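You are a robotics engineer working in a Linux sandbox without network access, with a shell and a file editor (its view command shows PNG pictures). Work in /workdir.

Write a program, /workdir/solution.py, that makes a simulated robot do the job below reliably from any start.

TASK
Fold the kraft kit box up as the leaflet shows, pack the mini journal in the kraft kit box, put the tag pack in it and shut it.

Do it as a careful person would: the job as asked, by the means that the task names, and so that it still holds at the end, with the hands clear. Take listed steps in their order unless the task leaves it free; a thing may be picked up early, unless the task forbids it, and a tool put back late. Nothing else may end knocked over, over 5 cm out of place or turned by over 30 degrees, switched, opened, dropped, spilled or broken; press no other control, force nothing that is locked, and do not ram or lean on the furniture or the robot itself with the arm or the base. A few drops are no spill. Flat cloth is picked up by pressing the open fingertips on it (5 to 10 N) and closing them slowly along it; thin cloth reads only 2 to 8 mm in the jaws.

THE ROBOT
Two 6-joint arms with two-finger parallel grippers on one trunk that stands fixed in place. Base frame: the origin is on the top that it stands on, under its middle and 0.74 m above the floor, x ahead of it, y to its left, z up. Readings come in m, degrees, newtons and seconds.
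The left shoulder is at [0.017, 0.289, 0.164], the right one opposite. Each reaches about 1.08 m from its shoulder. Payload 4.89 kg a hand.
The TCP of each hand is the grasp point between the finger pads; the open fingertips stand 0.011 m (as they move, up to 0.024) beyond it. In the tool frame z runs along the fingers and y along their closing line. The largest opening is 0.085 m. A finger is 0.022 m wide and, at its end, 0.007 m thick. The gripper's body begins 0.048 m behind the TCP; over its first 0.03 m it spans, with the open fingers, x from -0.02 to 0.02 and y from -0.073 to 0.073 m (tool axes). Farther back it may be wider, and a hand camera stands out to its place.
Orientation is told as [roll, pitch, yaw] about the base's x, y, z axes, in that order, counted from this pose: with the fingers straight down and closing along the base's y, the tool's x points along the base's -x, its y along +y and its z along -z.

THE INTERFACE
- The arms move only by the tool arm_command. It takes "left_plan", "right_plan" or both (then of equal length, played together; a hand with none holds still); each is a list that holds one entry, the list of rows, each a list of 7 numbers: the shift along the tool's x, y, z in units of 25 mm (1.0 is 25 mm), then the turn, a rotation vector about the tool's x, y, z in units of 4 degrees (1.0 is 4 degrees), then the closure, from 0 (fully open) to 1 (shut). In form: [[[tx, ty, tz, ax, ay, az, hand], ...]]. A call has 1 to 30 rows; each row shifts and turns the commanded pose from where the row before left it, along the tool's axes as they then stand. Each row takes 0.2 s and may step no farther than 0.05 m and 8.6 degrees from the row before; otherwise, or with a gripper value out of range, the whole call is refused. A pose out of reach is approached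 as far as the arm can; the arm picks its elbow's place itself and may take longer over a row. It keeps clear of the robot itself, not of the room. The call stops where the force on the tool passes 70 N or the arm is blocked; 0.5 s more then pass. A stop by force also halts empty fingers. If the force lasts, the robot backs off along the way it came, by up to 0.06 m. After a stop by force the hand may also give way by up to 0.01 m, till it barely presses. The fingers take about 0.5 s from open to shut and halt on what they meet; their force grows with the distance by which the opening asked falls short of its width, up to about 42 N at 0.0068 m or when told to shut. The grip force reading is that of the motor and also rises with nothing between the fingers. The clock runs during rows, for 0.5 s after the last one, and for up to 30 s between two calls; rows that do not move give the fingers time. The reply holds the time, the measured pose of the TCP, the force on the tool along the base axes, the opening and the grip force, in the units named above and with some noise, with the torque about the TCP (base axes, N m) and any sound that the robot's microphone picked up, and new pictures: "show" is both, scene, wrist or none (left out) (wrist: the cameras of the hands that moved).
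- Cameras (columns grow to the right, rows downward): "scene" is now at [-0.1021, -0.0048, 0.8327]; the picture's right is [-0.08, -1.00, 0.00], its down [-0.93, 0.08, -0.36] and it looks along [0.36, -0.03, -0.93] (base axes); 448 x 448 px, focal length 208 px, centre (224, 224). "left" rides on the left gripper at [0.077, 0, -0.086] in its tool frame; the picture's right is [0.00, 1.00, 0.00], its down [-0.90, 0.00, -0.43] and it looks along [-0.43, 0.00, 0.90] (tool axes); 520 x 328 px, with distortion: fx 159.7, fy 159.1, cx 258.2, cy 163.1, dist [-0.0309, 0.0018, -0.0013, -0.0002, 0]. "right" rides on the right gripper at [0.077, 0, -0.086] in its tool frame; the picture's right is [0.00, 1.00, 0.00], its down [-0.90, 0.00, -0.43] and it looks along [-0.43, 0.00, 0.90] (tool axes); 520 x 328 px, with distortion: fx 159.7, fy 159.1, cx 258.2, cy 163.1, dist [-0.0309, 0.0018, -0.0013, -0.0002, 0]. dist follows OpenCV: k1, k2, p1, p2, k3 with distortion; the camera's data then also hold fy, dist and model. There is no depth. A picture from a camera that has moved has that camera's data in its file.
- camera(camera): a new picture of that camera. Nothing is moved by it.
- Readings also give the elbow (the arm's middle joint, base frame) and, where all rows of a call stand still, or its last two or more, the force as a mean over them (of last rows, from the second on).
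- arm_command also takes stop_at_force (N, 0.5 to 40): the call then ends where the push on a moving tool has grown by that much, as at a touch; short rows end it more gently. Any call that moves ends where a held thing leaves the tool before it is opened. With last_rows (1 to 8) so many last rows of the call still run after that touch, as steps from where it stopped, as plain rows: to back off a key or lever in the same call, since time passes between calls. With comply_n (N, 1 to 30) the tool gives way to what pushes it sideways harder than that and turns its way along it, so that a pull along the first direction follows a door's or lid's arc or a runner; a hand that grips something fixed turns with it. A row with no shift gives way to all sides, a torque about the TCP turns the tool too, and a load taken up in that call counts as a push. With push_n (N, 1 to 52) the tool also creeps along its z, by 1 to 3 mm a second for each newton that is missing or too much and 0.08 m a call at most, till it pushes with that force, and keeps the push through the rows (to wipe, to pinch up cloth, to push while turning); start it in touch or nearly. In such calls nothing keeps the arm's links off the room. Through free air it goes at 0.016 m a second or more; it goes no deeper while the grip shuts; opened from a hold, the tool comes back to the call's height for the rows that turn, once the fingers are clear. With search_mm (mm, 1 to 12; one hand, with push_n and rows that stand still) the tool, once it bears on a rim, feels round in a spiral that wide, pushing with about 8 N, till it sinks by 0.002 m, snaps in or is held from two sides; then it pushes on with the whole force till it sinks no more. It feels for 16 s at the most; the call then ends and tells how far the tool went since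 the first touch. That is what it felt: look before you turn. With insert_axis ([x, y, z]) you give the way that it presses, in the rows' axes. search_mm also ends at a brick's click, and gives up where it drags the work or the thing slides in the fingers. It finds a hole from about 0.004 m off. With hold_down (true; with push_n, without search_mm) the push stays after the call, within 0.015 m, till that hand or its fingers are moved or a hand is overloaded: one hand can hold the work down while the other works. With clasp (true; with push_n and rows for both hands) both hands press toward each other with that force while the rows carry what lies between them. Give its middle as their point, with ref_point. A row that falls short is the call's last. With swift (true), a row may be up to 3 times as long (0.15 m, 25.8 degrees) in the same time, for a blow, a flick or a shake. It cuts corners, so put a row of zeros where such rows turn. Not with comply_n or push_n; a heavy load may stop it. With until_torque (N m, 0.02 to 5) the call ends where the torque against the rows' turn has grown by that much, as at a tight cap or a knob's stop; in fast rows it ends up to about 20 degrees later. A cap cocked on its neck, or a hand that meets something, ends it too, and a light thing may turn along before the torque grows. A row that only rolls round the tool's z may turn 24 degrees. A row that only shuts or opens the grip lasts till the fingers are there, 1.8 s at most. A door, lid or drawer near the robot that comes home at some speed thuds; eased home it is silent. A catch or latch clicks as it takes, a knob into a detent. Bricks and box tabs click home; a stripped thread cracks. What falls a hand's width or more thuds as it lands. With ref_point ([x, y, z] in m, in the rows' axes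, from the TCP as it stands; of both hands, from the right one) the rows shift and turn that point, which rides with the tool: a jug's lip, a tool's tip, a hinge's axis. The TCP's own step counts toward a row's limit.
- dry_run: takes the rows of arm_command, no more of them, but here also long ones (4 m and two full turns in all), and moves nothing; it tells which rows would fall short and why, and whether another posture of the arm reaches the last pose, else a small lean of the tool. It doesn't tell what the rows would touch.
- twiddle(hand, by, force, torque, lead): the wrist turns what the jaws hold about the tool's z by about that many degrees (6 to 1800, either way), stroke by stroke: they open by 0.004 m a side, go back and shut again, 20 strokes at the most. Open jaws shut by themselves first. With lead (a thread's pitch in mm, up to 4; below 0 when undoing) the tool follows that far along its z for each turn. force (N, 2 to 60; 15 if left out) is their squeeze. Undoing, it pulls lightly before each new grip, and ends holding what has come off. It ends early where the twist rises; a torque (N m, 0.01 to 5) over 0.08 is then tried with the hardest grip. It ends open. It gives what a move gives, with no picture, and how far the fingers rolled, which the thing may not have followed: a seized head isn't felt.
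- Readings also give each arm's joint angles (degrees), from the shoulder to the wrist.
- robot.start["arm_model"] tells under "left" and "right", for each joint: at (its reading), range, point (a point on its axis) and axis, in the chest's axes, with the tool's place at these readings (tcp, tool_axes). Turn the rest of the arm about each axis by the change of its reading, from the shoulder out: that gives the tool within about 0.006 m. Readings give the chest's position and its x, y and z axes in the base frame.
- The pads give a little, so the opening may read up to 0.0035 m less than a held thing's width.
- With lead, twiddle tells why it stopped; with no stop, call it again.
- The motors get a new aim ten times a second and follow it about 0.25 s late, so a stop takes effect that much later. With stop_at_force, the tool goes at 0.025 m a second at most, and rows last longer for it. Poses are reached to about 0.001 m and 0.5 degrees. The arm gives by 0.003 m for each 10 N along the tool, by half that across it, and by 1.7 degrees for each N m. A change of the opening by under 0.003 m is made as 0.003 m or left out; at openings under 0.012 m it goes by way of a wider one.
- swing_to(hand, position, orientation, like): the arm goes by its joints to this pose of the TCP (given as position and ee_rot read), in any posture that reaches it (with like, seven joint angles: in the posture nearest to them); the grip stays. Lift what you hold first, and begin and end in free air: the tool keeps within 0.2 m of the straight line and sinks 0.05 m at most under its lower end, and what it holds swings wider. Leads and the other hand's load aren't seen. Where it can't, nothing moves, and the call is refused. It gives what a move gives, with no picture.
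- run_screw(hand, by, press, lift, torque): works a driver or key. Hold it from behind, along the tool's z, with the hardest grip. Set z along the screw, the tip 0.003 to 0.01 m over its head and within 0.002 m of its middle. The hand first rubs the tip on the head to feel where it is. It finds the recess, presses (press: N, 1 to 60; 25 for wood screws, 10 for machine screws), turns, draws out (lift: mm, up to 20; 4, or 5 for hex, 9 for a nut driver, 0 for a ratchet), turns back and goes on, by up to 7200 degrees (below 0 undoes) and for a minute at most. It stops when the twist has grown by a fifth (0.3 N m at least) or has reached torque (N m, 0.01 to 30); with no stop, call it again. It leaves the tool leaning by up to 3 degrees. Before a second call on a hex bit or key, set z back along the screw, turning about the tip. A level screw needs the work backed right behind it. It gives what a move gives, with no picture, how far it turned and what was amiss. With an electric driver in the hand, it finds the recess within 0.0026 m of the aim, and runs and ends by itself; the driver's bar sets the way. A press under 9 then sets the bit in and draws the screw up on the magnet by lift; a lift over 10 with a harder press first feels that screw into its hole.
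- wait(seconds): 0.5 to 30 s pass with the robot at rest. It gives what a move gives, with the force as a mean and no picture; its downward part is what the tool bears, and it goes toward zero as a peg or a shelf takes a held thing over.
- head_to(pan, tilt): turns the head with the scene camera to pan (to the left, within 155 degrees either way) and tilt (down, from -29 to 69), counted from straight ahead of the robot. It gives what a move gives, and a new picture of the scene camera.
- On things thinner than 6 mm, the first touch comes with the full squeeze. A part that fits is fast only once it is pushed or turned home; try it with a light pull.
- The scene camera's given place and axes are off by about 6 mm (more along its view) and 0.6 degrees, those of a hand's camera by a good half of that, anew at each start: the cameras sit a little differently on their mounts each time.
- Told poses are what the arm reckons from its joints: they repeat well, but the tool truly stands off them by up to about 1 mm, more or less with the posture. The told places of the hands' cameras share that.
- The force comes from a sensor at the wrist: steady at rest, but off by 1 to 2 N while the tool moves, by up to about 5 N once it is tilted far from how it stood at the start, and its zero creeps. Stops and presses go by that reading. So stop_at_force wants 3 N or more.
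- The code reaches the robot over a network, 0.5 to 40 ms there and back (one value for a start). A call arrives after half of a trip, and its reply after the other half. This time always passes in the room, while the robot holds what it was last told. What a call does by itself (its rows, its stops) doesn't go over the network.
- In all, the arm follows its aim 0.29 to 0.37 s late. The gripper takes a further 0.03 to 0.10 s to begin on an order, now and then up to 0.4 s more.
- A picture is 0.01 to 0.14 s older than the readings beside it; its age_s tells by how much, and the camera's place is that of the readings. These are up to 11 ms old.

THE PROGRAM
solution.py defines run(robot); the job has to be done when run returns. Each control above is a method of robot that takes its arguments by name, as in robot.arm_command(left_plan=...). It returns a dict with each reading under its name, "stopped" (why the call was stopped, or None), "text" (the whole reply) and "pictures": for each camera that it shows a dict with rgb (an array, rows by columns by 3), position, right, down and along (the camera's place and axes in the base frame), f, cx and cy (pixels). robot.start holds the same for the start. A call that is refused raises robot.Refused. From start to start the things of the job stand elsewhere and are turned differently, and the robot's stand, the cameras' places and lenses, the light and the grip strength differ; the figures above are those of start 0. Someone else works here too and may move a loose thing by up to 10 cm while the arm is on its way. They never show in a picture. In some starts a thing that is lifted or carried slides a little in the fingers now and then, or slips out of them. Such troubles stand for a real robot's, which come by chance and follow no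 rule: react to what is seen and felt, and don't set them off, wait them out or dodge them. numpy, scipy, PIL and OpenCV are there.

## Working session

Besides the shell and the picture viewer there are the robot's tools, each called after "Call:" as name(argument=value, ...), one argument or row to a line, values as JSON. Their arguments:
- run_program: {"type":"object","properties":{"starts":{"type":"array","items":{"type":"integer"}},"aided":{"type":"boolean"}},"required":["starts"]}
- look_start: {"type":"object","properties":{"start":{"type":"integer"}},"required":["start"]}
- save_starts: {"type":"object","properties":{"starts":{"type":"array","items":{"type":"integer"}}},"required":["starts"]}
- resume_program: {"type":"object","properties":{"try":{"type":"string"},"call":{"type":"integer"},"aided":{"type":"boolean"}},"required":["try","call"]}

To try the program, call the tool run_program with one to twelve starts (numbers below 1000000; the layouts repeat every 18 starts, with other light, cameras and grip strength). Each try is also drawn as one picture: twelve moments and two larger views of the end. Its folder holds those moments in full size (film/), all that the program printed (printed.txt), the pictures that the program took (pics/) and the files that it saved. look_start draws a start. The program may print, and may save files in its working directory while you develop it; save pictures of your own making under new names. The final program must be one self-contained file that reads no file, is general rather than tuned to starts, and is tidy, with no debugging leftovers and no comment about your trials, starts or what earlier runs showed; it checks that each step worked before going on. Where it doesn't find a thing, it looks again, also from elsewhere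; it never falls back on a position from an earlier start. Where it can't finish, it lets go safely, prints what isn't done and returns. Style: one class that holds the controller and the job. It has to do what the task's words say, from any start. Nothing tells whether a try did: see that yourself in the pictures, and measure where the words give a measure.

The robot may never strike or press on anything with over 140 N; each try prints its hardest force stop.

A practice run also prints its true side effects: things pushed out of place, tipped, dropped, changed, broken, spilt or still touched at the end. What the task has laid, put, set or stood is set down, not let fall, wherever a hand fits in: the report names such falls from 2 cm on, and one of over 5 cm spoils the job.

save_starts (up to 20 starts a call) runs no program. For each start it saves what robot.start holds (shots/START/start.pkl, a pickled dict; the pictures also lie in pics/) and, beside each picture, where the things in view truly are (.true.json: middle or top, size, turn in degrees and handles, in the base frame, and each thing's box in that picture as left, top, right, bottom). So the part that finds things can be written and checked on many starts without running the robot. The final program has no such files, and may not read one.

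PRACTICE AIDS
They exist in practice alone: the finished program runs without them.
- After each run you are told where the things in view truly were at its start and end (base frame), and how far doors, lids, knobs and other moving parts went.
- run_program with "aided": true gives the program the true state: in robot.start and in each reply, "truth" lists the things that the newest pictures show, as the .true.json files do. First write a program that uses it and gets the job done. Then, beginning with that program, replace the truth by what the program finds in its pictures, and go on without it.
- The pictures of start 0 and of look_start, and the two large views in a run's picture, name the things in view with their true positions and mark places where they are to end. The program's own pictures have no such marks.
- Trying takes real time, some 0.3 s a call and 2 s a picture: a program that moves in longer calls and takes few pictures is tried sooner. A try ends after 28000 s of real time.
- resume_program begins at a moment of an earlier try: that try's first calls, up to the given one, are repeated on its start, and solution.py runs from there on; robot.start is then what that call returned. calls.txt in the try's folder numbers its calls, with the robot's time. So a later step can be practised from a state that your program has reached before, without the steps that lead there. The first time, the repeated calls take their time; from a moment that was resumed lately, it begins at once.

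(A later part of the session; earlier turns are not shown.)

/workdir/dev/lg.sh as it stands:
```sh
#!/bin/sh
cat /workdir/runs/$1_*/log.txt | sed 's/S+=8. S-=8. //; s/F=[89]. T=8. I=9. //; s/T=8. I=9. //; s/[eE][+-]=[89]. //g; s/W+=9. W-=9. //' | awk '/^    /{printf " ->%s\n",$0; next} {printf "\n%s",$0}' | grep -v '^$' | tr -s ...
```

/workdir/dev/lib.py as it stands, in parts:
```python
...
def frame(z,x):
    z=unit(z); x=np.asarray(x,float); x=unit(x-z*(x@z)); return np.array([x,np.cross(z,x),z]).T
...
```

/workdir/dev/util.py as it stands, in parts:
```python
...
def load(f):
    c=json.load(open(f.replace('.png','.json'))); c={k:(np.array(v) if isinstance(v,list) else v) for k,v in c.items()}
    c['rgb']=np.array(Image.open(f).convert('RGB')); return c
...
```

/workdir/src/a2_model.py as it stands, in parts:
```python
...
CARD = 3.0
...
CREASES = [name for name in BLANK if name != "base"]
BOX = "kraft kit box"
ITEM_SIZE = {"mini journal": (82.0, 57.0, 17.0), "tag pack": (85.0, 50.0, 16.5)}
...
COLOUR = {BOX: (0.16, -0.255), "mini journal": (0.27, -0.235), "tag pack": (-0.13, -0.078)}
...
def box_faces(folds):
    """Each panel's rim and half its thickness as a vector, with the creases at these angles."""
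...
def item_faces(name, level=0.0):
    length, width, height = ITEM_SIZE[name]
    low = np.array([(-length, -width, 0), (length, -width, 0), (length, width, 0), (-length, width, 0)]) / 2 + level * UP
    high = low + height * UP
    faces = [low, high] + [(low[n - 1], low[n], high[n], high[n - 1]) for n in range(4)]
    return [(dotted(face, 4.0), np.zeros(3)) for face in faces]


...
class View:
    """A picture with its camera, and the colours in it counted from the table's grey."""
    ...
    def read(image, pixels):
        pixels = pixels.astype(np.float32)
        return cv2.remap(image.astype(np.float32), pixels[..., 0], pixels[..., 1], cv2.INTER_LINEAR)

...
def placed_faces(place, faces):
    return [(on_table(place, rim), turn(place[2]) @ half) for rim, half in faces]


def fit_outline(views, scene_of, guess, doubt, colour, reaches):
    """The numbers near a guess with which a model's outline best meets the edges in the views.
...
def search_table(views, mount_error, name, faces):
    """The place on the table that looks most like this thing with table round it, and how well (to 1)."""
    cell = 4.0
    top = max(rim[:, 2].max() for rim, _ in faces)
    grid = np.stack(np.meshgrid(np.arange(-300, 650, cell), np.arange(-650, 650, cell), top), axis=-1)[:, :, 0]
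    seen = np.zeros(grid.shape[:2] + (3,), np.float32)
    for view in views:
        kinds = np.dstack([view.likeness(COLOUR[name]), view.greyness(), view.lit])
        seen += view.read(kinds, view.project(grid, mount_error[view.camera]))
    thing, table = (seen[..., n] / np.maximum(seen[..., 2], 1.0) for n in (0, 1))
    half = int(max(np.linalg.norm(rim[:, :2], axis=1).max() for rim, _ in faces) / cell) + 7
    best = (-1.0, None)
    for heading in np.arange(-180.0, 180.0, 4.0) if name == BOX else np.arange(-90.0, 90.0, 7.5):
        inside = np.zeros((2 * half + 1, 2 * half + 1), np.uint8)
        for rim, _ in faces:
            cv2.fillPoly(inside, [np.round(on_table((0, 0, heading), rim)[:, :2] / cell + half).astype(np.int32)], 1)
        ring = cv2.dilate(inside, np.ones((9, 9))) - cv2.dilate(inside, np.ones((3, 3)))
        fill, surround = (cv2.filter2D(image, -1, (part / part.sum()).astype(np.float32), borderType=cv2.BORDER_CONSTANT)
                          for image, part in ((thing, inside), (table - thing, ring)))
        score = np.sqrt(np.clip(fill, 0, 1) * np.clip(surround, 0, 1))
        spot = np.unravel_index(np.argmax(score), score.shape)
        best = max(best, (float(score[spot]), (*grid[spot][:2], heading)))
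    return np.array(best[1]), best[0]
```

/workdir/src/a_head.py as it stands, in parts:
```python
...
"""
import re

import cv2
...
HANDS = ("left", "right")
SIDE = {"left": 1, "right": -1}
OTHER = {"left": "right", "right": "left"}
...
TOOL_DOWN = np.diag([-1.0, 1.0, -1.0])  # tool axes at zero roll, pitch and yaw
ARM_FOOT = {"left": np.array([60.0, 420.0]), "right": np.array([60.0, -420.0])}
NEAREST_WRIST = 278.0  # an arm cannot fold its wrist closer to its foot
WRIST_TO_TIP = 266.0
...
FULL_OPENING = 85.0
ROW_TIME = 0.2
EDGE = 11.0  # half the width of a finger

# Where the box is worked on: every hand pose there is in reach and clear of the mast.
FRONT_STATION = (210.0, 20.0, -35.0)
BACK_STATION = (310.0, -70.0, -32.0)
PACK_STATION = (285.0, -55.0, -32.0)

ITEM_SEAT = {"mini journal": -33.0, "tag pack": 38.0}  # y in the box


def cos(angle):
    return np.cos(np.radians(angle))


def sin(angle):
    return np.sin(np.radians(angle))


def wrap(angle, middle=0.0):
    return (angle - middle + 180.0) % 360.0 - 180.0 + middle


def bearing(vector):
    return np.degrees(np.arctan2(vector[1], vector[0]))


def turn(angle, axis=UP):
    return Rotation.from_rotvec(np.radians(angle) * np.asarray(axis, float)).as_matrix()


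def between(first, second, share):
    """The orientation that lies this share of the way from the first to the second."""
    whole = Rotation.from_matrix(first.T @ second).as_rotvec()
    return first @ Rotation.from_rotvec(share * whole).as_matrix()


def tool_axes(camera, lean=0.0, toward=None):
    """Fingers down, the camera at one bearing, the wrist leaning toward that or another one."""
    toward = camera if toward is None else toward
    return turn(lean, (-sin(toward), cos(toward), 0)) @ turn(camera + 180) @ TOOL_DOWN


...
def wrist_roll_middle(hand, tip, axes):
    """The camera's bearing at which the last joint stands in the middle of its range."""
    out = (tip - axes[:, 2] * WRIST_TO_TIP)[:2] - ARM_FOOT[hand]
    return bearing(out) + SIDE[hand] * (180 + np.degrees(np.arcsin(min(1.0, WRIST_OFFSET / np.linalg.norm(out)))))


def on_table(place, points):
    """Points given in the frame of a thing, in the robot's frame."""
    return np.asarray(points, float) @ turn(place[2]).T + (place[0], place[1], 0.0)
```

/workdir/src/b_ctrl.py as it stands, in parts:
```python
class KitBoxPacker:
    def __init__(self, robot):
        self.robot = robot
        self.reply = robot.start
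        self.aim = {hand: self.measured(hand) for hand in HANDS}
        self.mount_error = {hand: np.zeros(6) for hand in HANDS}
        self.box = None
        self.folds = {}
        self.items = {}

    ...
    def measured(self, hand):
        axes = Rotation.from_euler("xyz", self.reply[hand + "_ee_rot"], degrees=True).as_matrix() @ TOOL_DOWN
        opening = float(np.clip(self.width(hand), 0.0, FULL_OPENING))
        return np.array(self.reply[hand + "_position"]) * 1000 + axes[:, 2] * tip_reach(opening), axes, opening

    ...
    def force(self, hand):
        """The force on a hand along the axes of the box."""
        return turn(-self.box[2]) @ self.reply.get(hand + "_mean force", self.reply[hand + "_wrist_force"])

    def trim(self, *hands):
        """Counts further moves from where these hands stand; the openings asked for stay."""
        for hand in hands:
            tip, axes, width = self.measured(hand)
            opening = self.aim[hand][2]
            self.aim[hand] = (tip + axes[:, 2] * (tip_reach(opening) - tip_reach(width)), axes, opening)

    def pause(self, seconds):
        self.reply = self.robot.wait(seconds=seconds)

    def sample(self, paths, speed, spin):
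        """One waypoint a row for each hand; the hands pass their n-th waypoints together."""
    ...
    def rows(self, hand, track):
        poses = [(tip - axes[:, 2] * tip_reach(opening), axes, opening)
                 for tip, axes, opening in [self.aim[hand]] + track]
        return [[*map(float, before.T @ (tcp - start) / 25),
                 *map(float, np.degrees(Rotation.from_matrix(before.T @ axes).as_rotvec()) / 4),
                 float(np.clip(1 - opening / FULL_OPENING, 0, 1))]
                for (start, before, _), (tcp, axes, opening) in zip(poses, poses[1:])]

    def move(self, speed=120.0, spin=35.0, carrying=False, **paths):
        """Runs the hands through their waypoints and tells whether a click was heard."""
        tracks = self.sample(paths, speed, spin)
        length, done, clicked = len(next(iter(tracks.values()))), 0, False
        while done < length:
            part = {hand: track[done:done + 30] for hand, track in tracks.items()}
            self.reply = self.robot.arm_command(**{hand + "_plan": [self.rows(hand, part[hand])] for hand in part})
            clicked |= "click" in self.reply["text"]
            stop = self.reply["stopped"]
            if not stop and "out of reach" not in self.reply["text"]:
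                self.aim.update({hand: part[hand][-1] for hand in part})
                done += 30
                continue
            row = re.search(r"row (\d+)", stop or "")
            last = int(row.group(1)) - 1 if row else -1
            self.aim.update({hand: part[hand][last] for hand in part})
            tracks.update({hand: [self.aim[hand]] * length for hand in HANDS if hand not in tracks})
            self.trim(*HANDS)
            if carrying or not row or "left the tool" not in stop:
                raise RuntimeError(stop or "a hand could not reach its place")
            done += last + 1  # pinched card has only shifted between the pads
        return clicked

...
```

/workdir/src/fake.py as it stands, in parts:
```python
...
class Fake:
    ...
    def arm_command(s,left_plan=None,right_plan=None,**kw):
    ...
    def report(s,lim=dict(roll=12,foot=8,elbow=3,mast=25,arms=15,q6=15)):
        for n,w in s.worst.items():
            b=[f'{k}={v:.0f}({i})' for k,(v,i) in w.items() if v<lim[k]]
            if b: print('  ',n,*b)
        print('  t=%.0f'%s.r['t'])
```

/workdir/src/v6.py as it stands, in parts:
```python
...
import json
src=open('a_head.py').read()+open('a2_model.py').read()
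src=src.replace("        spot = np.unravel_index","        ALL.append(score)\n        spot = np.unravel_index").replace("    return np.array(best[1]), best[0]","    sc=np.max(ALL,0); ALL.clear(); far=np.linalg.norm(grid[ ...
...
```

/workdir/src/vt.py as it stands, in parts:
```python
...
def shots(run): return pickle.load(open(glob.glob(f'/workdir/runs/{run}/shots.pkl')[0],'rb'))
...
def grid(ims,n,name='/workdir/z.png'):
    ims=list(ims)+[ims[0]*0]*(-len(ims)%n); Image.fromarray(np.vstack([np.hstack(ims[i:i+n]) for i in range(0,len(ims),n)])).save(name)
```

```bash
cd /workdir; for r in 011 012 013 014 015 016 017; do echo == $r; for d in runs/${r}_*; do echo "$d $(head -c 150 $d/calls.txt | head -1) $(grep -c . $d/calls.txt) $(grep -o 'def run.*' -A12 $d/solution.py | tail -2 | tr -d '\n' | cut -c1-120)"; done; done; cat runs/014_start61/log.txt | cut -c1-170 | grep -v '^    ' | tail -32
```

```text
== 011
runs/011_start61 1 2.0 s swing_to 39 def run(robot):
runs/011_start7 1 1.8 s swing_to 38 def run(robot):
== 012
runs/012_start61 1 2.0 s swing_to 40 def run(robot):
runs/012_start7 1 1.8 s swing_to 39 def run(robot):
== 013
runs/013_start61 1 1.7 s swing_to 27 def run(robot):
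runs/013_start7 1 1.8 s swing_to 27 def run(robot):
== 014
runs/014_start25 1 2.1 s swing_to 19 def run(robot):
runs/014_start61 1 1.7 s swing_to 21 def run(robot):
runs/014_start7 1 1.8 s swing_to 19 def run(robot):
== 015
runs/015_start61 1 2.0 s swing_to 45 def run(robot):
runs/015_start7 1 1.8 s swing_to 44 def run(robot):
== 016
runs/016_start61 1 2.0 s swing_to 50 def run(robot):
runs/016_start7 1 1.8 s swing_to 47 def run(robot):
== 017
runs/017_start61 1 2.0 s swing_to 50 def run(robot):
runs/017_start7 1 1.8 s swing_to 51 def run(robot):
in 12s | R p[162.2 0.2 0.0] e[2.1 0.3 0.7] F[7.3 0.8 2.0]
arc 13s | R p[153.8 -0.4 34.3] e[1.2 -0.4 0.5] F[6.2 -0.6 0.0]
arc 18s | R p[153.8 -0.5 34.5] e[1.1 -0.5 0.7] F[6.0 -0.8 0.2]
in 23s | R p[161.8 0.2 -0.2] e[1.7 0.1 0.5] F[6.5 0.6 2.1]
arc 24s | R p[149.0 -0.1 42.1] e[1.9 -0.1 0.1] F[6.9 0.7 1.0]
arc 28s | R p[148.5 -0.3 42.7] e[1.4 -0.3 0.7] F[6.6 0.0 1.3]
in 32s | R p[161.3 -0.2 -0.1] e[1.3 -0.2 0.6] F[6.6 0.2 2.5]
arc 35s | R p[86.7 0.8 45.2] e[3.6 0.8 11.2] F[6.0 -1.8 27.0]
arc 39s | R p[86.3 0.8 45.3] e[3.2 0.7 11.3] F[5.4 -1.8 27.3]
```

```bash
cd /workdir; for r in 015_start7 016_start7 016_start61 017_start7 017_start61; do echo == $r; cat runs/$r/log.txt | sed 's/S+=8. S-=8. //' | awk '/^    /{printf " ->%s\n",$0; next} {printf "\n%s",$0}' | grep -v '^$' | tr -s ' ' | cut -c1-150 | tail -13; done
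```

```text
== 015_start7
arc 76s | R p[146.5 -0.0 41.7] F[-0.1 -0.0 0.2] -> S+=73 S-=74 E+=78 E-=77 @[-1 -0 1] 117 t0
arc 78s | R p[84.6 -45.2 59.7] F[-0.3 0.4 0.2] -> S+=73 S-=74 E+=78 E-=77 @[-0 -1 1] 117 t0
over 79s | R p[70.9 -44.6 58.0] F[-0.0 -0.1 0.1] -> S+=73 S-=74 E+=78 E-=77 @[-0 -1 1] 117 t0
over 80s | R p[59.1 -45.2 51.6] F[-0.0 -0.1 0.1] -> S+=73 S-=74 E+=78 E-=77 @[-0 -1 1] 117 t0
over 82s | R p[48.8 -44.9 44.6] F[0.0 0.0 0.2] -> S+=73 S-=74 E+=78 E-=77 @[-0 -1 1] 117 t0
off 87s | R p[135.8 -45.2 90.0] F[-0.4 -0.3 -0.3] -> S+=73 S-=74 E+=78 E-=77 @[-1 -2 1] 117 t0
roll 93s | R p[76.6 -45.3 42.8] F[0.1 -0.0 0.6] w55.6 -> S+=73 S-=74 E+=78 E-=77 @[-1 -2 1] 117 t0
roll 94s | R p[73.6 -45.1 34.9] F[-0.2 -0.2 0.6] w51.6 -> S+=73 S-=74 E+=78 E-=77 @[-1 -2 1] 117 t0
roll 96s | R p[56.4 -45.2 32.9] F[-0.0 -0.0 0.1] w28.1 -> S+=73 S-=74 E+=78 E-=85 @[-1 -2 1] 117 t0
roll 98s | R p[59.4 -45.0 21.4] F[-0.2 -0.0 0.6] w23.6 -> S+=73 S-=74 E+=78 E-=84 @[-1 -2 1] 117 t0
roll 100s | R p[65.1 -45.2 17.3] F[-0.4 0.2 -0.1] w7.2 -> S+=73 S-=74 E+=78 E-=87 @[-1 -2 1] 117 t0
roll 101s | R p[64.7 -45.1 17.4] F[-2.3 0.3 -0.1] w3.2 -> S+=73 S-=74 E+=78 E-=90 @[-1 -2 1] 117 t0
rel 103s | R p[64.6 -44.9 71.1] e[-0.9 0.0 1.1] F[-0.6 -0.3 -0.1] w30.7 -> S+=73 S-=74 E+=78 E-=77 @[-1 -2 1] 117 t0
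== 016_start7
in 85s | R p[161.8 -0.1 -0.3] e[2.2 -0.1 2.2] F[9.4 -0.1 4.4]
arc 87s | R p[147.2 -0.7 41.2] F[4.2 -0.7 0.1] -> E+=83 E-=83 F=26 T=9 I=8 e+=-5 e-=-6 @[-1 -0 1] 117 t0
arc 90s | R p[84.2 0.4 59.7] F[2.4 0.9 0.2] -> E+=88 E-=88 F=83 T=6 I=4 e+=-5 e-=-6 @[-1 -0 1] 117 t0
 -> E+=83 E-=83 F=42 e+=-5 e-=-6 @[-1 -0 1] 117 t0
roll 100s | R p[75.2 -19.8 72.5] e[-0.8 0.2 2.2] F[1.0 -1.3 4.7] w33.1 -> E+=88 E-=88 F=84 T=8 I=7 e+=-5 e-=-6 @[-0 -1 1] 117 t0
roll 102s | R p[61.7 -19.6 60.9] e[-1.3 0.4 1.5] F[1.3 -1.9 4.0] w34.3 -> E+=89 E-=89 F=87 T=8 I=7 e+=-5 e-=-6 @[-0 -1 1] 117 t0
roll 104s | R p[57.5 -19.5 46.9] e[0.2 0.4 4.2] F[4.5 0.2 8.3] w36.7 -> E+=97 E-=97 F=91 T=6 I=2 e+=-5 e-=-6 @[-0 -1 1] 117 t0
roll 105s | R p[59.2 -19.7 43.2] e[0.8 0.3 12.5] a1.0 F[0.5 -2.7 30.2] w37.2 -> E+=90 E-=90 F=90 T=4 I=4 e+=-5 e-=-6 @[-0 -1 1] 117 t0
roll 107s | R p[61.2 -19.6 33.9] e[2.3 0.3 10.7] a1.1 F[3.4 -1.2 23.1] w53.2 -> E+=87 E-=87 F=76 T=14 I=36 e+=-5 e-=-6 @[-0 -1 1] 117 t0
roll 108s | R p[64.7 -19.5 32.2] e[1.9 0.4 9.3] a1.1 F[3.5 -0.8 21.0] w53.6 -> E+=85 E-=86 F=70 T=14 I=42 e+=-5 e-=-6 @[-0 -1 1] 117 t0
roll 110s | R p[68.3 -19.5 30.8] e[2.4 0.4 8.7] a1.1 F[5.7 -2.1 20.0] w54.0 -> E+=84 E-=84 F=66 T=14 I=47 e+=-5 e-=-6 @[-0 -1 1] 117 t0
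roll 116s | R p[68.1 -19.5 30.7] e[2.1 0.4 8.9] a1.1 F[6.0 -2.0 19.5] w54.0 -> E+=84 E-=84 F=66 T=14 I=48 e+=-5 e-=-6 @[-1 -2 1] 117 t0
rel 125s | R p[64.3 -19.5 70.0] e[-1.3 0.5 -0.1] F[0.9 -0.2 -0.3] w31.6 STOP in row 5 (right hand): the held thing left th -> E+=85 E-=86 F=71 T=2 I=2
== 016_start61
arc 91s | R p[84.4 -0.0 60.0] F[2.3 -1.4 1.6] -> E+=88 E-=88 F=83 T=6 I=4 e+=-5 e-=-6 @[-2 -1 1] 117 t0
 -> E+=84 E-=83 F=42 e+=-5 e-=-6 @[-2 -1 1] 117 t0
 -> S+=90 S-=83 E+=86 E-=83 F=42 e+=-5 e-=-6 @[-1 -0 2] 117 t0
roll 108s | R p[74.6 -20.1 71.8] e[-1.4 -0.2 1.6] F[1.7 -0.6 3.4] w32.5 -> S+=90 S-=83 E+=89 E-=88 F=84 T=6 I=5 e+=-5 e-=-6 @[-1 -2 2] 117 t0
roll 110s | R p[61.5 -20.1 61.1] e[-1.5 -0.2 1.7] F[0.5 -1.5 4.7] w33.9 -> S+=90 S-=83 E+=89 E-=89 F=87 T=7 I=6 e+=-5 e-=-6 @[-1 -2 2] 117 t0
roll 112s | R p[58.3 -19.9 47.4] e[1.0 0.0 4.8] a0.8 F[6.2 -0.2 9.6] w35.7 -> S+=90 S-=82 E+=91 E-=91 F=91 T=5 e+=-5 e-=-6 @[-1 -2 1] 117 t0
roll 114s | R p[59.1 -19.9 37.8] e[0.8 0.1 7.1] a0.9 F[2.4 -2.6 17.9] w37.1 -> S+=90 S-=82 E+=96 E-=93 F=91 T=2 I=2 e+=-5 e-=-6 @[-1 -2 1] 117 t0
roll 116s | R p[61.2 -19.6 35.9] e[2.1 0.3 15.2] a1.4 F[2.1 -2.2 35.5] w37.1 -> S+=90 S-=82 E+=89 E-=89 F=88 T=4 I=5 e+=-5 e-=-6 @[-1 -2 1] 117 t0
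roll 118s | R p[65.6 -19.6 35.9] e[2.5 0.3 15.7] a1.4 F[3.7 -4.1 37.6] w35.7 -> S+=90 S-=82 E+=89 E-=88 F=83 T=7 I=5 e+=-5 e-=-6 @[-1 -2 1] 117 t0
roll 119s | R p[69.3 -19.9 35.2] e[3.2 0.0 15.9] a1.4 F[5.7 -3.5 36.9] w36.0 -> S+=90 S-=82 E+=89 E-=87 F=77 T=10 I=7 e+=-5 e-=-6 @[-1 -2 1] 117 t0
roll 125s | R p[69.5 -19.9 35.0] e[3.2 0.0 16.0] a1.4 F[6.6 -3.4 36.2] w36.0 -> S+=90 S-=82 E+=89 E-=87 F=77 T=10 I=7 e+=-5 e-=-6 @[-1 -2 1] 117 t0
rel 127s | R p[69.7 -20.0 35.4] e[3.6 -0.1 -35.0] a1.5 F[0.4 -0.2 5.6] w35.1 STOP in row 1 (right hand): the held thing left th -> S+=90 S-=82 E+=89 E
.rel 128s | L p[-40.6 85.2 14.4] e[-0.5 -1.4 9.2] F[-0.3 0.0 -0.6] w26.1 STOP in row 2 (right hand): the held thing left th
== 017_start7
over 95s | R p[52.4 -14.8 61.1] e[0.3 0.3 2.1] F[3.5 -1.0 3.9] -> E+=105 E-=105 F=92 T=39 I=12 @[-2 -1 1] 116 t0
over 97s | R p[33.1 -14.6 45.3] e[-0.0 0.4 2.3] F[2.9 -0.0 5.6] -> E+=107 E-=105 F=92 T=64 I=23 @[-2 -1 1] 116 t0
over 98s | R p[33.0 -14.7 42.4] e[-0.3 0.3 8.4] a0.7 F[-1.6 -0.9 21.5] -> E+=106 E-=105 F=92 T=66 I=27 @[-2 -1 1] 116 t0
over 100s | R p[34.8 -15.0 25.4] e[-1.7 0.0 1.4] F[-2.6 0.2 5.9] -> E+=89 E-=89 F=87 T=86 I=55 @[-2 -1 1] 116 t0
 -> E+=85 E-=84 F=52 T=49 I=29 @[-2 -1 1] 116 t0
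go 112s | R p[76.3 -19.7 49.2] F[-1.4 -0.2 -1.8] w85.2 -> E+=85 E-=84 F=52 T=49 I=29 @[-2 -1 1] 116 t0
roll 114s | R p[41.6 -19.7 49.0] F[2.0 -1.3 -0.8] w75.6 -> E+=87 E-=87 F=78 T=49 I=29 @[-2 -1 1] 116 t0
roll 116s | R p[53.1 -19.9 34.4] F[-1.1 0.3 -0.4] w39.6 -> E+=88 E-=88 F=84 T=62 I=33 @[-2 -2 1] 116 t0
roll 118s | R p[55.6 -20.0 28.0] e[-1.0 0.1 2.0] F[-3.4 0.4 3.7] w30.4 STOP in row 8 (right hand): the held thing left th -> E+=89 E-=89 F=85 T=68 I=5
roll 120s | R p[59.6 -20.1 20.5] e[-2.0 -0.1 0.5] F[-3.2 0.6 4.8] w19.6 STOP in row 6 (right hand): the held thing left th -> E+=89 E-=89 F=88 T=86 I=
roll 122s | R p[65.5 -19.6 20.4] e[-0.1 0.5 2.4] F[-2.7 -0.5 6.7] w16.1 -> E+=89 E-=89 F=88 T=86 I=77 @[2 -3 2] 117 t0
roll 123s | R p[65.9 -19.6 20.5] e[0.5 0.4 2.8] F[-2.5 0.3 8.9] w13.9 -> E+=90 E-=90 F=89 T=78 I=90 @[2 -3 1] 117 t0
rel 127s | R p[66.0 -20.1 69.8] F[-0.3 -0.3 -0.1] w31.6 -> E+=85 E-=84 F=52 T=50 I=52 @[4 -4 2] 117 t0
== 017_start61
arc 93s | R p[65.8 -15.0 70.9] F[5.5 0.6 1.0] -> E+=103 E-=102 F=92 T=13 I=10 @[-2 -1 2] 116 t0
over 94s | R p[52.5 -14.9 61.1] e[0.4 0.1 2.1] F[2.5 -0.1 5.1] -> E+=104 E-=103 F=92 T=40 I=12 @[-2 -1 1] 116 t0
over 96s | R p[33.6 -14.9 45.0] e[0.5 0.1 2.0] F[2.7 0.1 6.0] -> E+=106 E-=104 F=92 T=63 I=24 @[-2 -1 1] 116 t0
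over 98s | R p[33.5 -14.8 43.1] e[0.2 0.2 9.1] a0.8 F[-1.1 -1.2 22.7] -> E+=106 E-=104 F=92 T=64 I=28 @[-2 -1 1] 116 t0
 -> E+=84 E-=84 F=52 T=38 I=13 @[-2 -1 1] 116 t0
go 110s | R p[76.3 -19.9 49.2] F[-2.0 0.3 0.9] w84.7 -> E+=84 E-=84 F=52 T=38 I=13 @[-2 -1 1] 116 t0
roll 112s | R p[41.8 -19.5 49.1] F[1.0 1.5 2.0] w76.3 -> E+=87 E-=87 F=78 T=38 I=13 @[-2 -1 1] 116 t0
roll 114s | R p[56.5 -20.5 36.4] e[2.3 -0.5 1.3] F[4.5 -1.1 2.6] w46.7 -> E+=86 E-=86 F=69 T=56 I=23 @[-2 -1 1] 116 t0
roll 116s | R p[58.2 -20.3 29.2] e[1.0 -0.3 2.3] F[3.7 -2.4 4.6] w40.0 -> E+=86 E-=86 F=70 T=17 I=84 @[-2 -2 1] 116 t0
roll 118s | R p[63.2 -20.5 24.4] e[1.2 -0.5 3.0] F[4.4 -3.0 7.9] w38.3 -> E+=85 E-=85 F=66 T=18 I=96 @[-2 -2 1] 116 t0
roll 120s | R p[64.2 -20.4 23.1] e[-1.4 -0.3 3.5] F[-2.4 -3.8 9.7] w38.3 -> E+=86 E-=86 F=66 T=22 I=98 @[-2 -2 1] 116 t0
roll 121s | R p[64.5 -20.2 23.0] e[-1.1 -0.2 3.7] F[-4.1 -2.8 11.5] w38.3 -> E+=86 E-=86 F=66 T=22 I=98 @[-2 -2 1] 116 t0
rel 124s | R p[65.6 -19.6 64.8] e[0.3 0.4 -5.2] F[-0.0 0.6 1.0] w30.7 STOP in row 2 (left hand): F passed its limit at 7 -> E+=84 E-=84 F=52 T=25 I=56
```

```bash
cd /workdir/src; python3 - <<'E'
s=open('b_ctrl.py').read()
a=s.index('    def move(self'); 
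s=s[:a]+'''    def move(self, speed=120.0, spin=35.0, carrying=False, guard=None, **paths):
        """Runs the hands through their waypoints; a guard (N) ends the move at a touch, and tells so."""
        tracks = self.sample(paths, min(speed, 25.0) if guard else speed, spin)
        options = {"stop_at_force": guard} if guard else {}
        length, done = len(next(iter(tracks.values()))), 0
        while done < length:
            part = {hand: track[done:done + 30] for hand, track in tracks.items()}
            self.reply = self.robot.arm_command(**{hand + "_plan": [self.rows(hand, part[hand])] for hand in part}, **options)
            self.clicks += self.reply["text"].count("click")
            stop = self.reply["stopped"] or ""
            row = re.search(r"row (\\d+)", stop)
            last = min(int(row.group(1)), 30) - 1 if row else -1
            self.aim.update({hand: part[hand][last] for hand in part})
            if not stop and "out of reach" not in self.reply["text"]:
                done += 30
                continue
            tracks.update({hand: [self.aim[hand]] * length for hand in HANDS if hand not in tracks})
            self.trim(*HANDS)
            if "left the tool" in stop and row and not carrying:  # card has only shifted between the pads
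                done += last + 1
            elif guard and stop and "left the tool" not in stop:
                return True
            else:
                raise RuntimeError(stop or "a hand could not reach its place")
        return False

    def grip(self, hand, opening):
        """Sets the opening with the fingertips kept in place, and gives the width read."""
        self.move(**{hand: [(*self.aim[hand][:2], opening)] * 4})
        return self.width(hand)

    def raised(self, hand, height):
        tip, axes, opening = self.aim[hand]
        return np.array([tip[0], tip[1], max(tip[2], height)]), axes, opening

    def backed(self, hand, distance):
        tip, axes, opening = self.aim[hand]
        return tip - distance * axes[:, 2], axes, opening

    def route(self, hand, goal, height):
        """Up to a height, then round the arm's foot to over the goal, without winding the wrist up."""
        start, foot = self.raised(hand, height), ARM_FOOT[hand]
        ends = [(np.linalg.norm(tip[:2] - foot), bearing(tip[:2] - foot), max(tip[2], height),
                 wrap(bearing(axes[:, 0]), wrist_roll_middle(hand, tip, axes))) for tip, axes, _ in (start, goal)]
        tilts = [turn(-end[3]) @ pose[1] for end, pose in zip(ends, (start, goal))]
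        path = [start]
        for share in (0.25, 0.5, 0.75, 1.0):
            radius, angle, z, yaw = (1 - share) * np.array(ends[0]) + share * np.array(ends[1])
            tip = np.array([foot[0] + radius * cos(angle), foot[1] + radius * sin(angle), z])
            path.append((tip, turn(yaw) @ between(*tilts, share), goal[2]))
        return path

    def travel(self, height=75.0, **goals):
        """Takes the hands over everything lower than a height, and feels the last of the way down."""
        paths = {hand: self.route(hand, goal, height) for hand, goal in goals.items()}
        for hand, (tip, axes, opening) in goals.items():
            paths[hand].append((np.array([tip[0], tip[1], max(tip[2], 55.0)]), axes, opening))
        self.move(speed=180.0, **paths)
        if any(tip[2] < 55 for tip, _, _ in goals.values()):
            self.descend(**goals)

    def descend(self, **goals):
        self.trim(*goals)
        if self.move(guard=12.0, **{hand: [goal] for hand, goal in goals.items()}):
            raise RuntimeError("a hand met something on its way down")

    def at(self, x, y, z, axes, opening=0.0):
        """A waypoint given in the box frame."""
        return on_table(self.box, (x, y, z)), turn(self.box[2]) @ axes, opening

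    def resting(self, hand):
        return np.array([315.0, 275.0 * SIDE[hand], 160.0]), tool_axes(70 * SIDE[hand]), FULL_OPENING

    def reaching(self, hand, x, y, z, camera):
        """Shut fingers with their lowest corner at z; near the arm's foot the wrist leans away from it."""
        out = np.array([x, y]) - ARM_FOOT[hand]
        lean = np.degrees(np.arcsin(np.clip((NEAREST_WRIST - np.linalg.norm(out)) / WRIST_TO_TIP, 0, 0.6)))
        axes = tool_axes(camera, lean, bearing(out))
        return np.array([x, y, z + np.abs(axes[2, :2]) @ (EDGE, 4.0)]), axes, 0.0

    def let_go(self):
        """Frees both hands from whatever they hold or press, and lifts them clear."""
        self.aim = {hand: self.measured(hand) for hand in HANDS}
        opened = {hand: (tip, axes, min(FULL_OPENING, width + 14) if width > 1.5 else 0.0)
                  for hand, (tip, axes, width) in self.aim.items()}
        self.move(**{hand: [opened[hand]] * 4 for hand in HANDS})
        self.move(speed=50.0, **{hand: [self.backed(hand, 50.0)] for hand in HANDS})
        self.move(**{hand: [self.raised(hand, self.headroom())] for hand in HANDS})

'''
s=s.replace("        self.folds = {}\n","        self.folds = dict.fromkeys(CREASES, 0.0)\n        self.clicks = 0\n").replace("{hand: np.zeros(6) for hand in HANDS}","{camera: np.zeros(6) for camera in (*HANDS, \"scene\")}\n        self.calibrated = False")
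open('b_ctrl.py','w').write(s)
s=open('a2_model.py').read()
s=s.replace('''        score = np.sqrt(np.clip(fill, 0, 1) * np.clip(surround, 0, 1))
''','''        score = np.sqrt(np.clip(fill, 0, 1) * np.clip(surround, 0, 1)) * in_reach
''').replace('''    half = int(max(''','''    in_reach = (np.abs(grid[..., 0] - 230) < 250) & (np.abs(grid[..., 1]) < 520)
    half = int(max(''')
open('a2_model.py','w').write(s)
E
cat > c_look.py <<'E'
    # ---------------------------------------------------------------- looking

    def look(self, *cameras):
        self.pause(0.5)
        return [View(camera, self.robot.camera(camera=camera)["pictures"][camera]) for camera in cameras]

    def headroom(self):
        """A height at which the fingertips pass over the box as it now stands."""
        return max(rim[:, 2].max() for rim, _ in box_faces(self.folds)) + 35

    def overviews(self):
        """Yields pictures of the whole table, from other places each time."""
        for x, y, z, camera in ((240, 150, 280, 180), (300, 260, 260, 110), (330, 110, 330, 150)):
            self.travel(height=330.0, **{hand: (np.array([x, y * SIDE[hand], z], float),
                                                tool_axes(camera * SIDE[hand]), FULL_OPENING) for hand in HANDS})
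            yield self.look(*HANDS, "scene")

    def fit_box(self, views, guess, loose=()):
        """The box's place and creases in the views, and the share of its outline that agrees."""
        hand_views = [view for view in views if view.camera in HANDS]
        names = [name for name in CREASES if self.folds[name] or name in loose]
        fitted, share, count = fit_outline(
            hand_views, lambda numbers: (placed_faces(numbers, box_faces(dict(zip(names, numbers[3:])))), self.mount_error),
            [*guess, *(self.folds[name] for name in names)], [8, 8, 3, *(8 if name in loose else 1.5 for name in names)],
            COLOUR[BOX], (14, 7, 3, 2) if self.calibrated else (14, 7, 4))
        return share * min(1.0, count / 60), fitted[:3], dict(zip(names, fitted[3:]))

    def find_box(self, views=None):
        """Searches the table for the box, in whatever state it is."""
        for views in itertools.chain([views] if views else [], self.overviews()):
            place, score = search_table(views, self.mount_error, BOX, box_faces(self.folds))
            if not any(self.folds.values()):
                if score > 0.65:
                    self.box = self.fit_box(views, place)[1]
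                    return
                continue
            guesses = [place] + [self.box + (x, y, 0) for x in range(-80, 81, 40) for y in range(-80, 81, 40)]
            share, place, _ = max((self.fit_box(views, guess) for guess in guesses), key=lambda fit: fit[0])
            if share > 0.5:
                self.box = place
                return
        raise RuntimeError("the box is not to be seen")

    def over_box(self, hand):
        return self.at(10, 105 * SIDE[hand], 170, tool_axes(90 * SIDE[hand]), FULL_OPENING)

    def look_at_box(self, *loose):
        """Measures the box from both sides; the creases named may be well off what is expected."""
        for _ in range(2):
            self.travel(height=self.headroom(), **{hand: self.over_box(hand) for hand in HANDS})
            share, place, folds = self.fit_box(self.look(*HANDS), self.box, loose)
            if share > 0.55:
                self.box = place
                self.folds.update({name: folds[name] for name in loose})
                return
            self.find_box()
        raise RuntimeError("the box does not have the shape expected")

    def calibrate(self):
        """Finds how the hand cameras sit on their mounts from views of the flat blank, all round."""
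        views = []
        for hand in HANDS:
            self.travel(height=120.0, **{OTHER[hand]: self.resting(OTHER[hand])})
            for camera, x, z in ((180, 0, 150), (90, -30, 200), (90, 60, 110), (30, 10, 150)):
                camera *= SIDE[hand]
                self.travel(height=110.0, **{hand: self.at(x - 45 * cos(camera), -45 * sin(camera), z,
                                                           tool_axes(camera), FULL_OPENING)})
                views += self.look(hand)
        flat = box_faces({})
        fitted, share, _ = fit_outline(
            views, lambda numbers: (placed_faces(numbers, flat), {"left": numbers[3:9], "right": numbers[9:]}),
            [*self.box, *np.zeros(12)], [10, 10, 4] + 2 * [3, 3, 5, 0.5, 0.5, 0.5], COLOUR[BOX], (12, 6, 3, 2))
        if share < 0.7:
            raise RuntimeError("the views of the blank do not agree")
        self.box = fitted[:3]
        self.mount_error.update(left=fitted[3:9], right=fitted[9:])
        self.calibrated = True

    def spot_item(self, name, views):
        """Takes a thing's place on the table from the views, if it is clearly in them."""
        faces = item_faces(name)
        place, score = search_table(views, self.mount_error, name, faces)
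        if score < 0.55:
            return False
        nearest = min(views, key=lambda view: np.linalg.norm(np.multiply(view.picture["position"], 1000) - (*place[:2], 0)))
        self.items[name] = fit_outline([nearest], lambda numbers: (placed_faces(numbers, faces), self.mount_error),
                                       place, [6, 6, 8], COLOUR[name], (6, 3, 2))[0]
        return True

    def find_item(self, name):
        """Looks for a thing from beside the box, and failing that from farther off."""
        hand = "left" if self.items[name][1] > 0 else "right"
        self.travel(height=self.headroom(), **{hand: self.resting(hand)})
        if not any(self.spot_item(name, views) for views in itertools.chain([self.look(hand)], self.overviews())):
            raise RuntimeError(f"the {name} is not to be seen")

    def survey(self):
        for views in self.overviews():
            if all([self.spot_item(name, views) for name in ITEM_SIZE if name not in self.items]):
                return self.find_box(views)
        raise RuntimeError("the things to be packed are not to be seen")

E
cat > d_prep.py <<'E'
    # ---------------------------------------------------------------- making room

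    def parking_spot(self, hand):
        """Beside the stations and the blank, and where the hand can later pick a thing up."""
        rim = np.vstack([rim for rim, _ in placed_faces(self.box, box_faces(self.folds))])
        for y in np.arange(275.0, 330.0, 10.0) * SIDE[hand]:
            if np.linalg.norm(rim[:, :2] - (305.0, y), axis=1).min() > 65:
                break
        return np.array([305.0, y])

    def park(self, name):
        """Slides a thing out of the way of the folding with a fingertip on its top."""
        for _ in range(4):
            hand = "left" if self.items[name][1] > 0 else "right"
            spot, top = self.parking_spot(hand), ITEM_SIZE[name][2]
            if np.linalg.norm(self.items[name][:2] - spot) < 20:
                return
            track = np.linspace(self.items[name][:2], spot, 6)

            def finger(point, z):
                return self.reaching(hand, *point, z, bearing(point - ARM_FOOT[hand]) + 90 * SIDE[hand])

            self.travel(height=self.headroom() + 40, **{hand: finger(track[0], top + 4)})
            self.move(speed=8.0, **{hand: [finger(track[0], top - 2.2)]})
            self.move(speed=35.0, **{hand: [finger(point, top - 2.2) for point in track]})
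            self.move(speed=60.0, **{hand: [self.raised(hand, top + 25)]})
            self.find_item(name)
        raise RuntimeError(f"the {name} could not be moved aside")

    def clamp_spots(self, place, edges, gap):
        """Where the two fingers stand on the table, this far off two opposite edges of the blank."""
        across = np.subtract(*edges) / np.linalg.norm(np.subtract(*edges))
        return {hand: on_table(place, [*(edge + across * SIDE[hand] * (EDGE + gap)), 0])[:2]
                for hand, edge in zip(HANDS, edges)}

    def clamp_reach(self, places, edges):
        """Through how many of these places both hands can follow two edges of the blank."""
        for count, place in enumerate(places):
            spots = self.clamp_spots(place, edges, 0.0 if count else 12.0)
            if not 40 < bearing(spots["left"] - spots["right"]) < 155 or any(
                    np.linalg.norm(spot) < 112 or np.linalg.norm(spot - ARM_FOOT[hand]) < 235
                    or spot[0] + SIDE[hand] * spot[1] < 130 for hand, spot in spots.items()):
                return count
        return len(places)

    def nudge_blank(self):
        """Turns and slides the blank toward its station, held lightly between two fingertips."""
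        rim = np.vstack([rim for rim, _ in box_faces({})])
        goal = np.array([*FRONT_STATION[:2], wrap(FRONT_STATION[2], self.box[2])])
        places = np.linspace(self.box, goal, 3 + int(abs(goal[2] - self.box[2]) / 4))
        for place in places[1:]:
            place[0] -= max(0.0, on_table(place, rim)[:, 0].max() - FARTHEST_AHEAD)
        edges = max((pair[::order] for pair in CLAMP_EDGES for order in (1, -1)),
                    key=lambda pair: self.clamp_reach(places, pair))
        places = places[:self.clamp_reach(places, edges)]
        if len(places) < 2:
            raise RuntimeError("no two edges of the blank are in reach")

        def fingers(steps):
            paths = {hand: [] for hand in HANDS}
            for place, gap, z in steps:
                spots = self.clamp_spots(place, edges, gap)
                for hand in HANDS:
                    paths[hand].append(self.reaching(hand, *spots[hand], z, bearing(spots[hand] - spots[OTHER[hand]])))
            return paths

        self.travel(**{hand: path[0] for hand, path in fingers([(places[0], 12, 5)]).items()})
        self.trim(*HANDS)
        self.move(speed=15.0, **fingers([(places[0], 12, HOVER), (places[0], -0.8, HOVER)]))
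        self.move(speed=40.0, spin=20.0, **fingers([(place, -0.8, HOVER) for place in places]))
        self.move(speed=40.0, **fingers([(places[-1], 6, HOVER), (places[-1], 8, 30)]))
        self.box = places[-1]

    def make_room(self):
        for name in ITEM_SIZE:
            self.park(name)
        for _ in range(9):
            self.find_box()
            if np.linalg.norm(self.box[:2] - FRONT_STATION[:2]) < 12 and abs(wrap(self.box[2] - FRONT_STATION[2])) < 4:
                self.box[2] = wrap(self.box[2])
                return
            self.nudge_blank()
        raise RuntimeError("the blank could not be brought into reach")

E
cat > e_fold.py <<'E'
    # ---------------------------------------------------------------- folding
    # A crease keeps only part of a bend, so each panel is bent well past its goal and held there.

    def pin(self, hand, x, y, push=None):
        """A fingertip over a spot of the base, or pressing it down with this force."""
        z = 10.0 if push is None else CARD + EDGE * sin(15) - GIVE * push
        return self.at(x, y, z, tool_axes(90 * SIDE[hand], 15))

    def wall_grip(self, hand, y, z, lean=0.0, back=0.0, opening=0.0):
        """Astride the front wall, the wrist leaning to the hand's own side."""
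        return self.at(65.5, y + SIDE[hand] * back * sin(lean), z + back * cos(lean),
                       tool_axes(90 * SIDE[hand], lean), opening)

    def take_wall(self, hand, y, z, lean=0.0):
        self.travel(height=self.headroom(), **{hand: self.wall_grip(hand, y, z, lean, 50, 30)})
        self.descend(**{hand: self.wall_grip(hand, y, z, lean, 0, 30)})
        if not 7.0 < self.grip(hand, 0.0) < 11.5:
            raise RuntimeError("the front wall is not between the fingers")

    def leave_wall(self, hand):
        self.grip(hand, 30.0)
        self.move(speed=80.0, **{hand: [self.backed(hand, 65.0)]})

    def slide_box(self, station, y, z, lean=0.0):
        """Slides the box, whose front wall the right hand holds, to a station and lets go."""
        path = []
        for self.box in np.linspace(self.box, station, 5):
            path.append(self.wall_grip("right", y, z, lean))
        self.move(speed=55.0, spin=20.0, right=path)
        self.leave_wall("right")

    def hold_bend(self, seconds, back_off, *hands):
        """Keeps a bend for a while, backs off, and gives the least push that the hands had felt."""
        self.pause(seconds)
        held = {hand: self.force(hand) for hand in hands}
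        back_off()
        self.pause(0.5)
        return min(np.linalg.norm(held[hand] - self.force(hand)) for hand in hands)

    def mirrored(self, x, spots):
        """Paths for both hands with the inner edges of their fingertips at these (y, z) and (-y, z)."""
        return {hand: [self.at(x, SIDE[hand] * (y + EDGE), z, tool_axes(90 * SIDE[hand])) for y, z in spots]
                for hand in HANDS}

    def fold_pair(self, x, edge, lift, under, over, away, seconds):
        """Prises two opposite panels up by their edges, gets under them and bends them over."""
        self.travel(**{hand: path[0] for hand, path in self.mirrored(x, [(edge + 9, 5)]).items()})
        self.trim(*HANDS)
        self.move(speed=15.0, **self.mirrored(x, [(edge + 9, HOVER), (edge, HOVER), (edge - 0.5, -0.5)] + lift))
        self.move(speed=40.0, **self.mirrored(x, under))
        self.move(speed=27.0, **self.mirrored(x, over))
        if self.hold_bend(seconds, lambda: self.move(speed=50.0, **self.mirrored(x, away)), *HANDS) < 1.5:
            raise RuntimeError("a panel slipped from under the finger")

    def fold_sides(self):
        self.look_at_box()
        self.fold_pair(0, 125.5, lift=[(117, -0.5), (117, 0), (116, 6), (114.5, 11), (113, 17), (112, 22), (112, 22)],
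                       under=[(124, 15), (132, 10), (132, 2)],
                       over=[(124, 2), (119, 13), (111, 24), (100, 25), (88, 25), (66, 22), (62, 17)],
                       away=[(88, 28), (100, 30), (105, 60)], seconds=6)
        self.check_folds({"left side": 84, "right side": 84}, least=74)

    def check_folds(self, expected, least):
        self.folds.update(expected)
        self.look_at_box(*expected)
        for name in expected:
            if self.folds[name] < least:
                raise RuntimeError(f"the {name} has not stayed up")

    def fold_ear(self, hand, end):
        """Sweeps an ear round its upright crease; end is 1 at the front and -1 at the back."""
        side, holder = SIDE[hand], OTHER[hand]

        def finger(angle, z=None):
            facing = min(angle, 75)
            clear = CARD / 2 + EDGE * abs(cos(angle - facing)) + 10 * abs(sin(angle - facing))
            return self.at(end * (65.7 + 33 * cos(angle) + clear * sin(angle)), side * (90 - 33 * sin(angle) + clear * cos(angle)),
                           z or np.interp(angle, (0, 70, 110), (12, 16, 26)),
                           tool_axes(bearing((end * sin(facing), side * cos(facing))), np.interp(angle, (70, 110), (8, 0))))

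        spot = (-25 if end > 0 else 0, -48 * side)
        self.travel(**{holder: self.pin(holder, *spot), hand: self.at(97 * end, 119 * side, 12, tool_axes(90 * side, 8))})
        self.move(speed=15.0, **{holder: [self.pin(holder, *spot, push=18)]})
        self.move(speed=60.0, **{hand: [finger(angle) for angle in (0, 20, 45, 60, 80, 90, 110, 125, 147)]})
        push = self.hold_bend(4.5, lambda: self.move(**{hand: [finger(angle) for angle in (120, 100, 80, 60)]}), hand)
        self.move(**{hand: [finger(60, 65)]})
        self.move(**{holder: [self.raised(holder, 65)]})
        if push < 1.0:
            raise RuntimeError("an ear slipped from the finger")
        self.folds[f"{hand} {'front' if end > 0 else 'back'} ear"] = 85.0
        self.look_at_box("left side", "right side")

    def straighten_sides(self):
        self.travel(**{hand: path[0] for hand, path in self.mirrored(0, [(110, 28)]).items()})
        self.move(speed=30.0, **self.mirrored(0, [(95, 28), (86, 28)]))
        self.pause(2)
        self.move(speed=75.0, **self.mirrored(0, [(105, 28), (105, 60)]))
        self.check_folds({"left side": 84, "right side": 84}, least=74)

    def raise_front_wall(self):
        """Lifts the front wall by the blank's front edge, and bends its top back over the ears."""
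        def finger(spots, y=0.0):
            return [self.at(x + EDGE, y, z, tool_axes(0)) for x, z in spots]

        self.travel(left=self.pin("left", -35, 45), right=finger([(166, 5)])[0])
        self.move(speed=15.0, left=[self.pin("left", -35, 45, push=36)])
        for first in (True, False):
            self.trim("right")
            self.move(speed=15.0, right=finger([(166, HOVER), (151.5, HOVER)]))
            self.move(speed=6.0, right=finger([(151.5, -1.5), (148.5, -1.5), (148.5, -1.5)]))
            self.move(speed=50.0, right=finger([(149, 0), (148.7, 7), (147.3, 16.6), (141.5, 33.8), (136, 42)]))
            if first:
                self.pause(2)
                self.move(speed=100.0, right=finger([(170, 42), (166, 6)]))
        self.move(speed=40.0, right=finger([(129, 48), (114, 55), (94, 63), (76, 68), (68, 72), (54, 70), (54, 70)], -15))
        self.move(speed=25.0, right=finger([(41, 59), (29, 47), (22, 43), (22, 34), (24, 27), (25.5, 24)], -15))
        if self.hold_bend(5, lambda: self.move(speed=75.0, right=finger([(20, 36), (14, 50), (14, 95)], -15)), "right") < 2.0:
            raise RuntimeError("the front wall slipped from the finger")

    def roll_inner_wall(self):
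        """Pinches the inner wall down over the ears till its tabs are in their slots."""
        def jaws(rear_x, rear_z, front_x, front_z):
            lean = np.degrees(np.arctan2(rear_z - front_z, front_x - rear_x))
            return self.at((rear_x + front_x) / 2, -18, (rear_z + front_z) / 2, tool_axes(-90, lean, 0),
                           np.hypot(front_x - rear_x, front_z - rear_z))

        self.travel(height=100.0, right=jaws(60, 130, 130, 82))
        self.move(speed=75.0, right=[jaws(42, 72, 111, 25)])
        self.move(speed=40.0, right=[jaws(10, 70, 72, 27)] * 2)
        for tips in ((36, 45, 71.5, 24), (42, 30, 71.5, 22), (50, 14, 71.5, 14), (48, 9, 71.5, 9),
                     (55, 10, 71, 10), (59, 12, 71, 12), (65.6, 13, 65.7, 13)):
            self.move(speed=20.0, spin=15.0, right=[jaws(*tips)] * 3)
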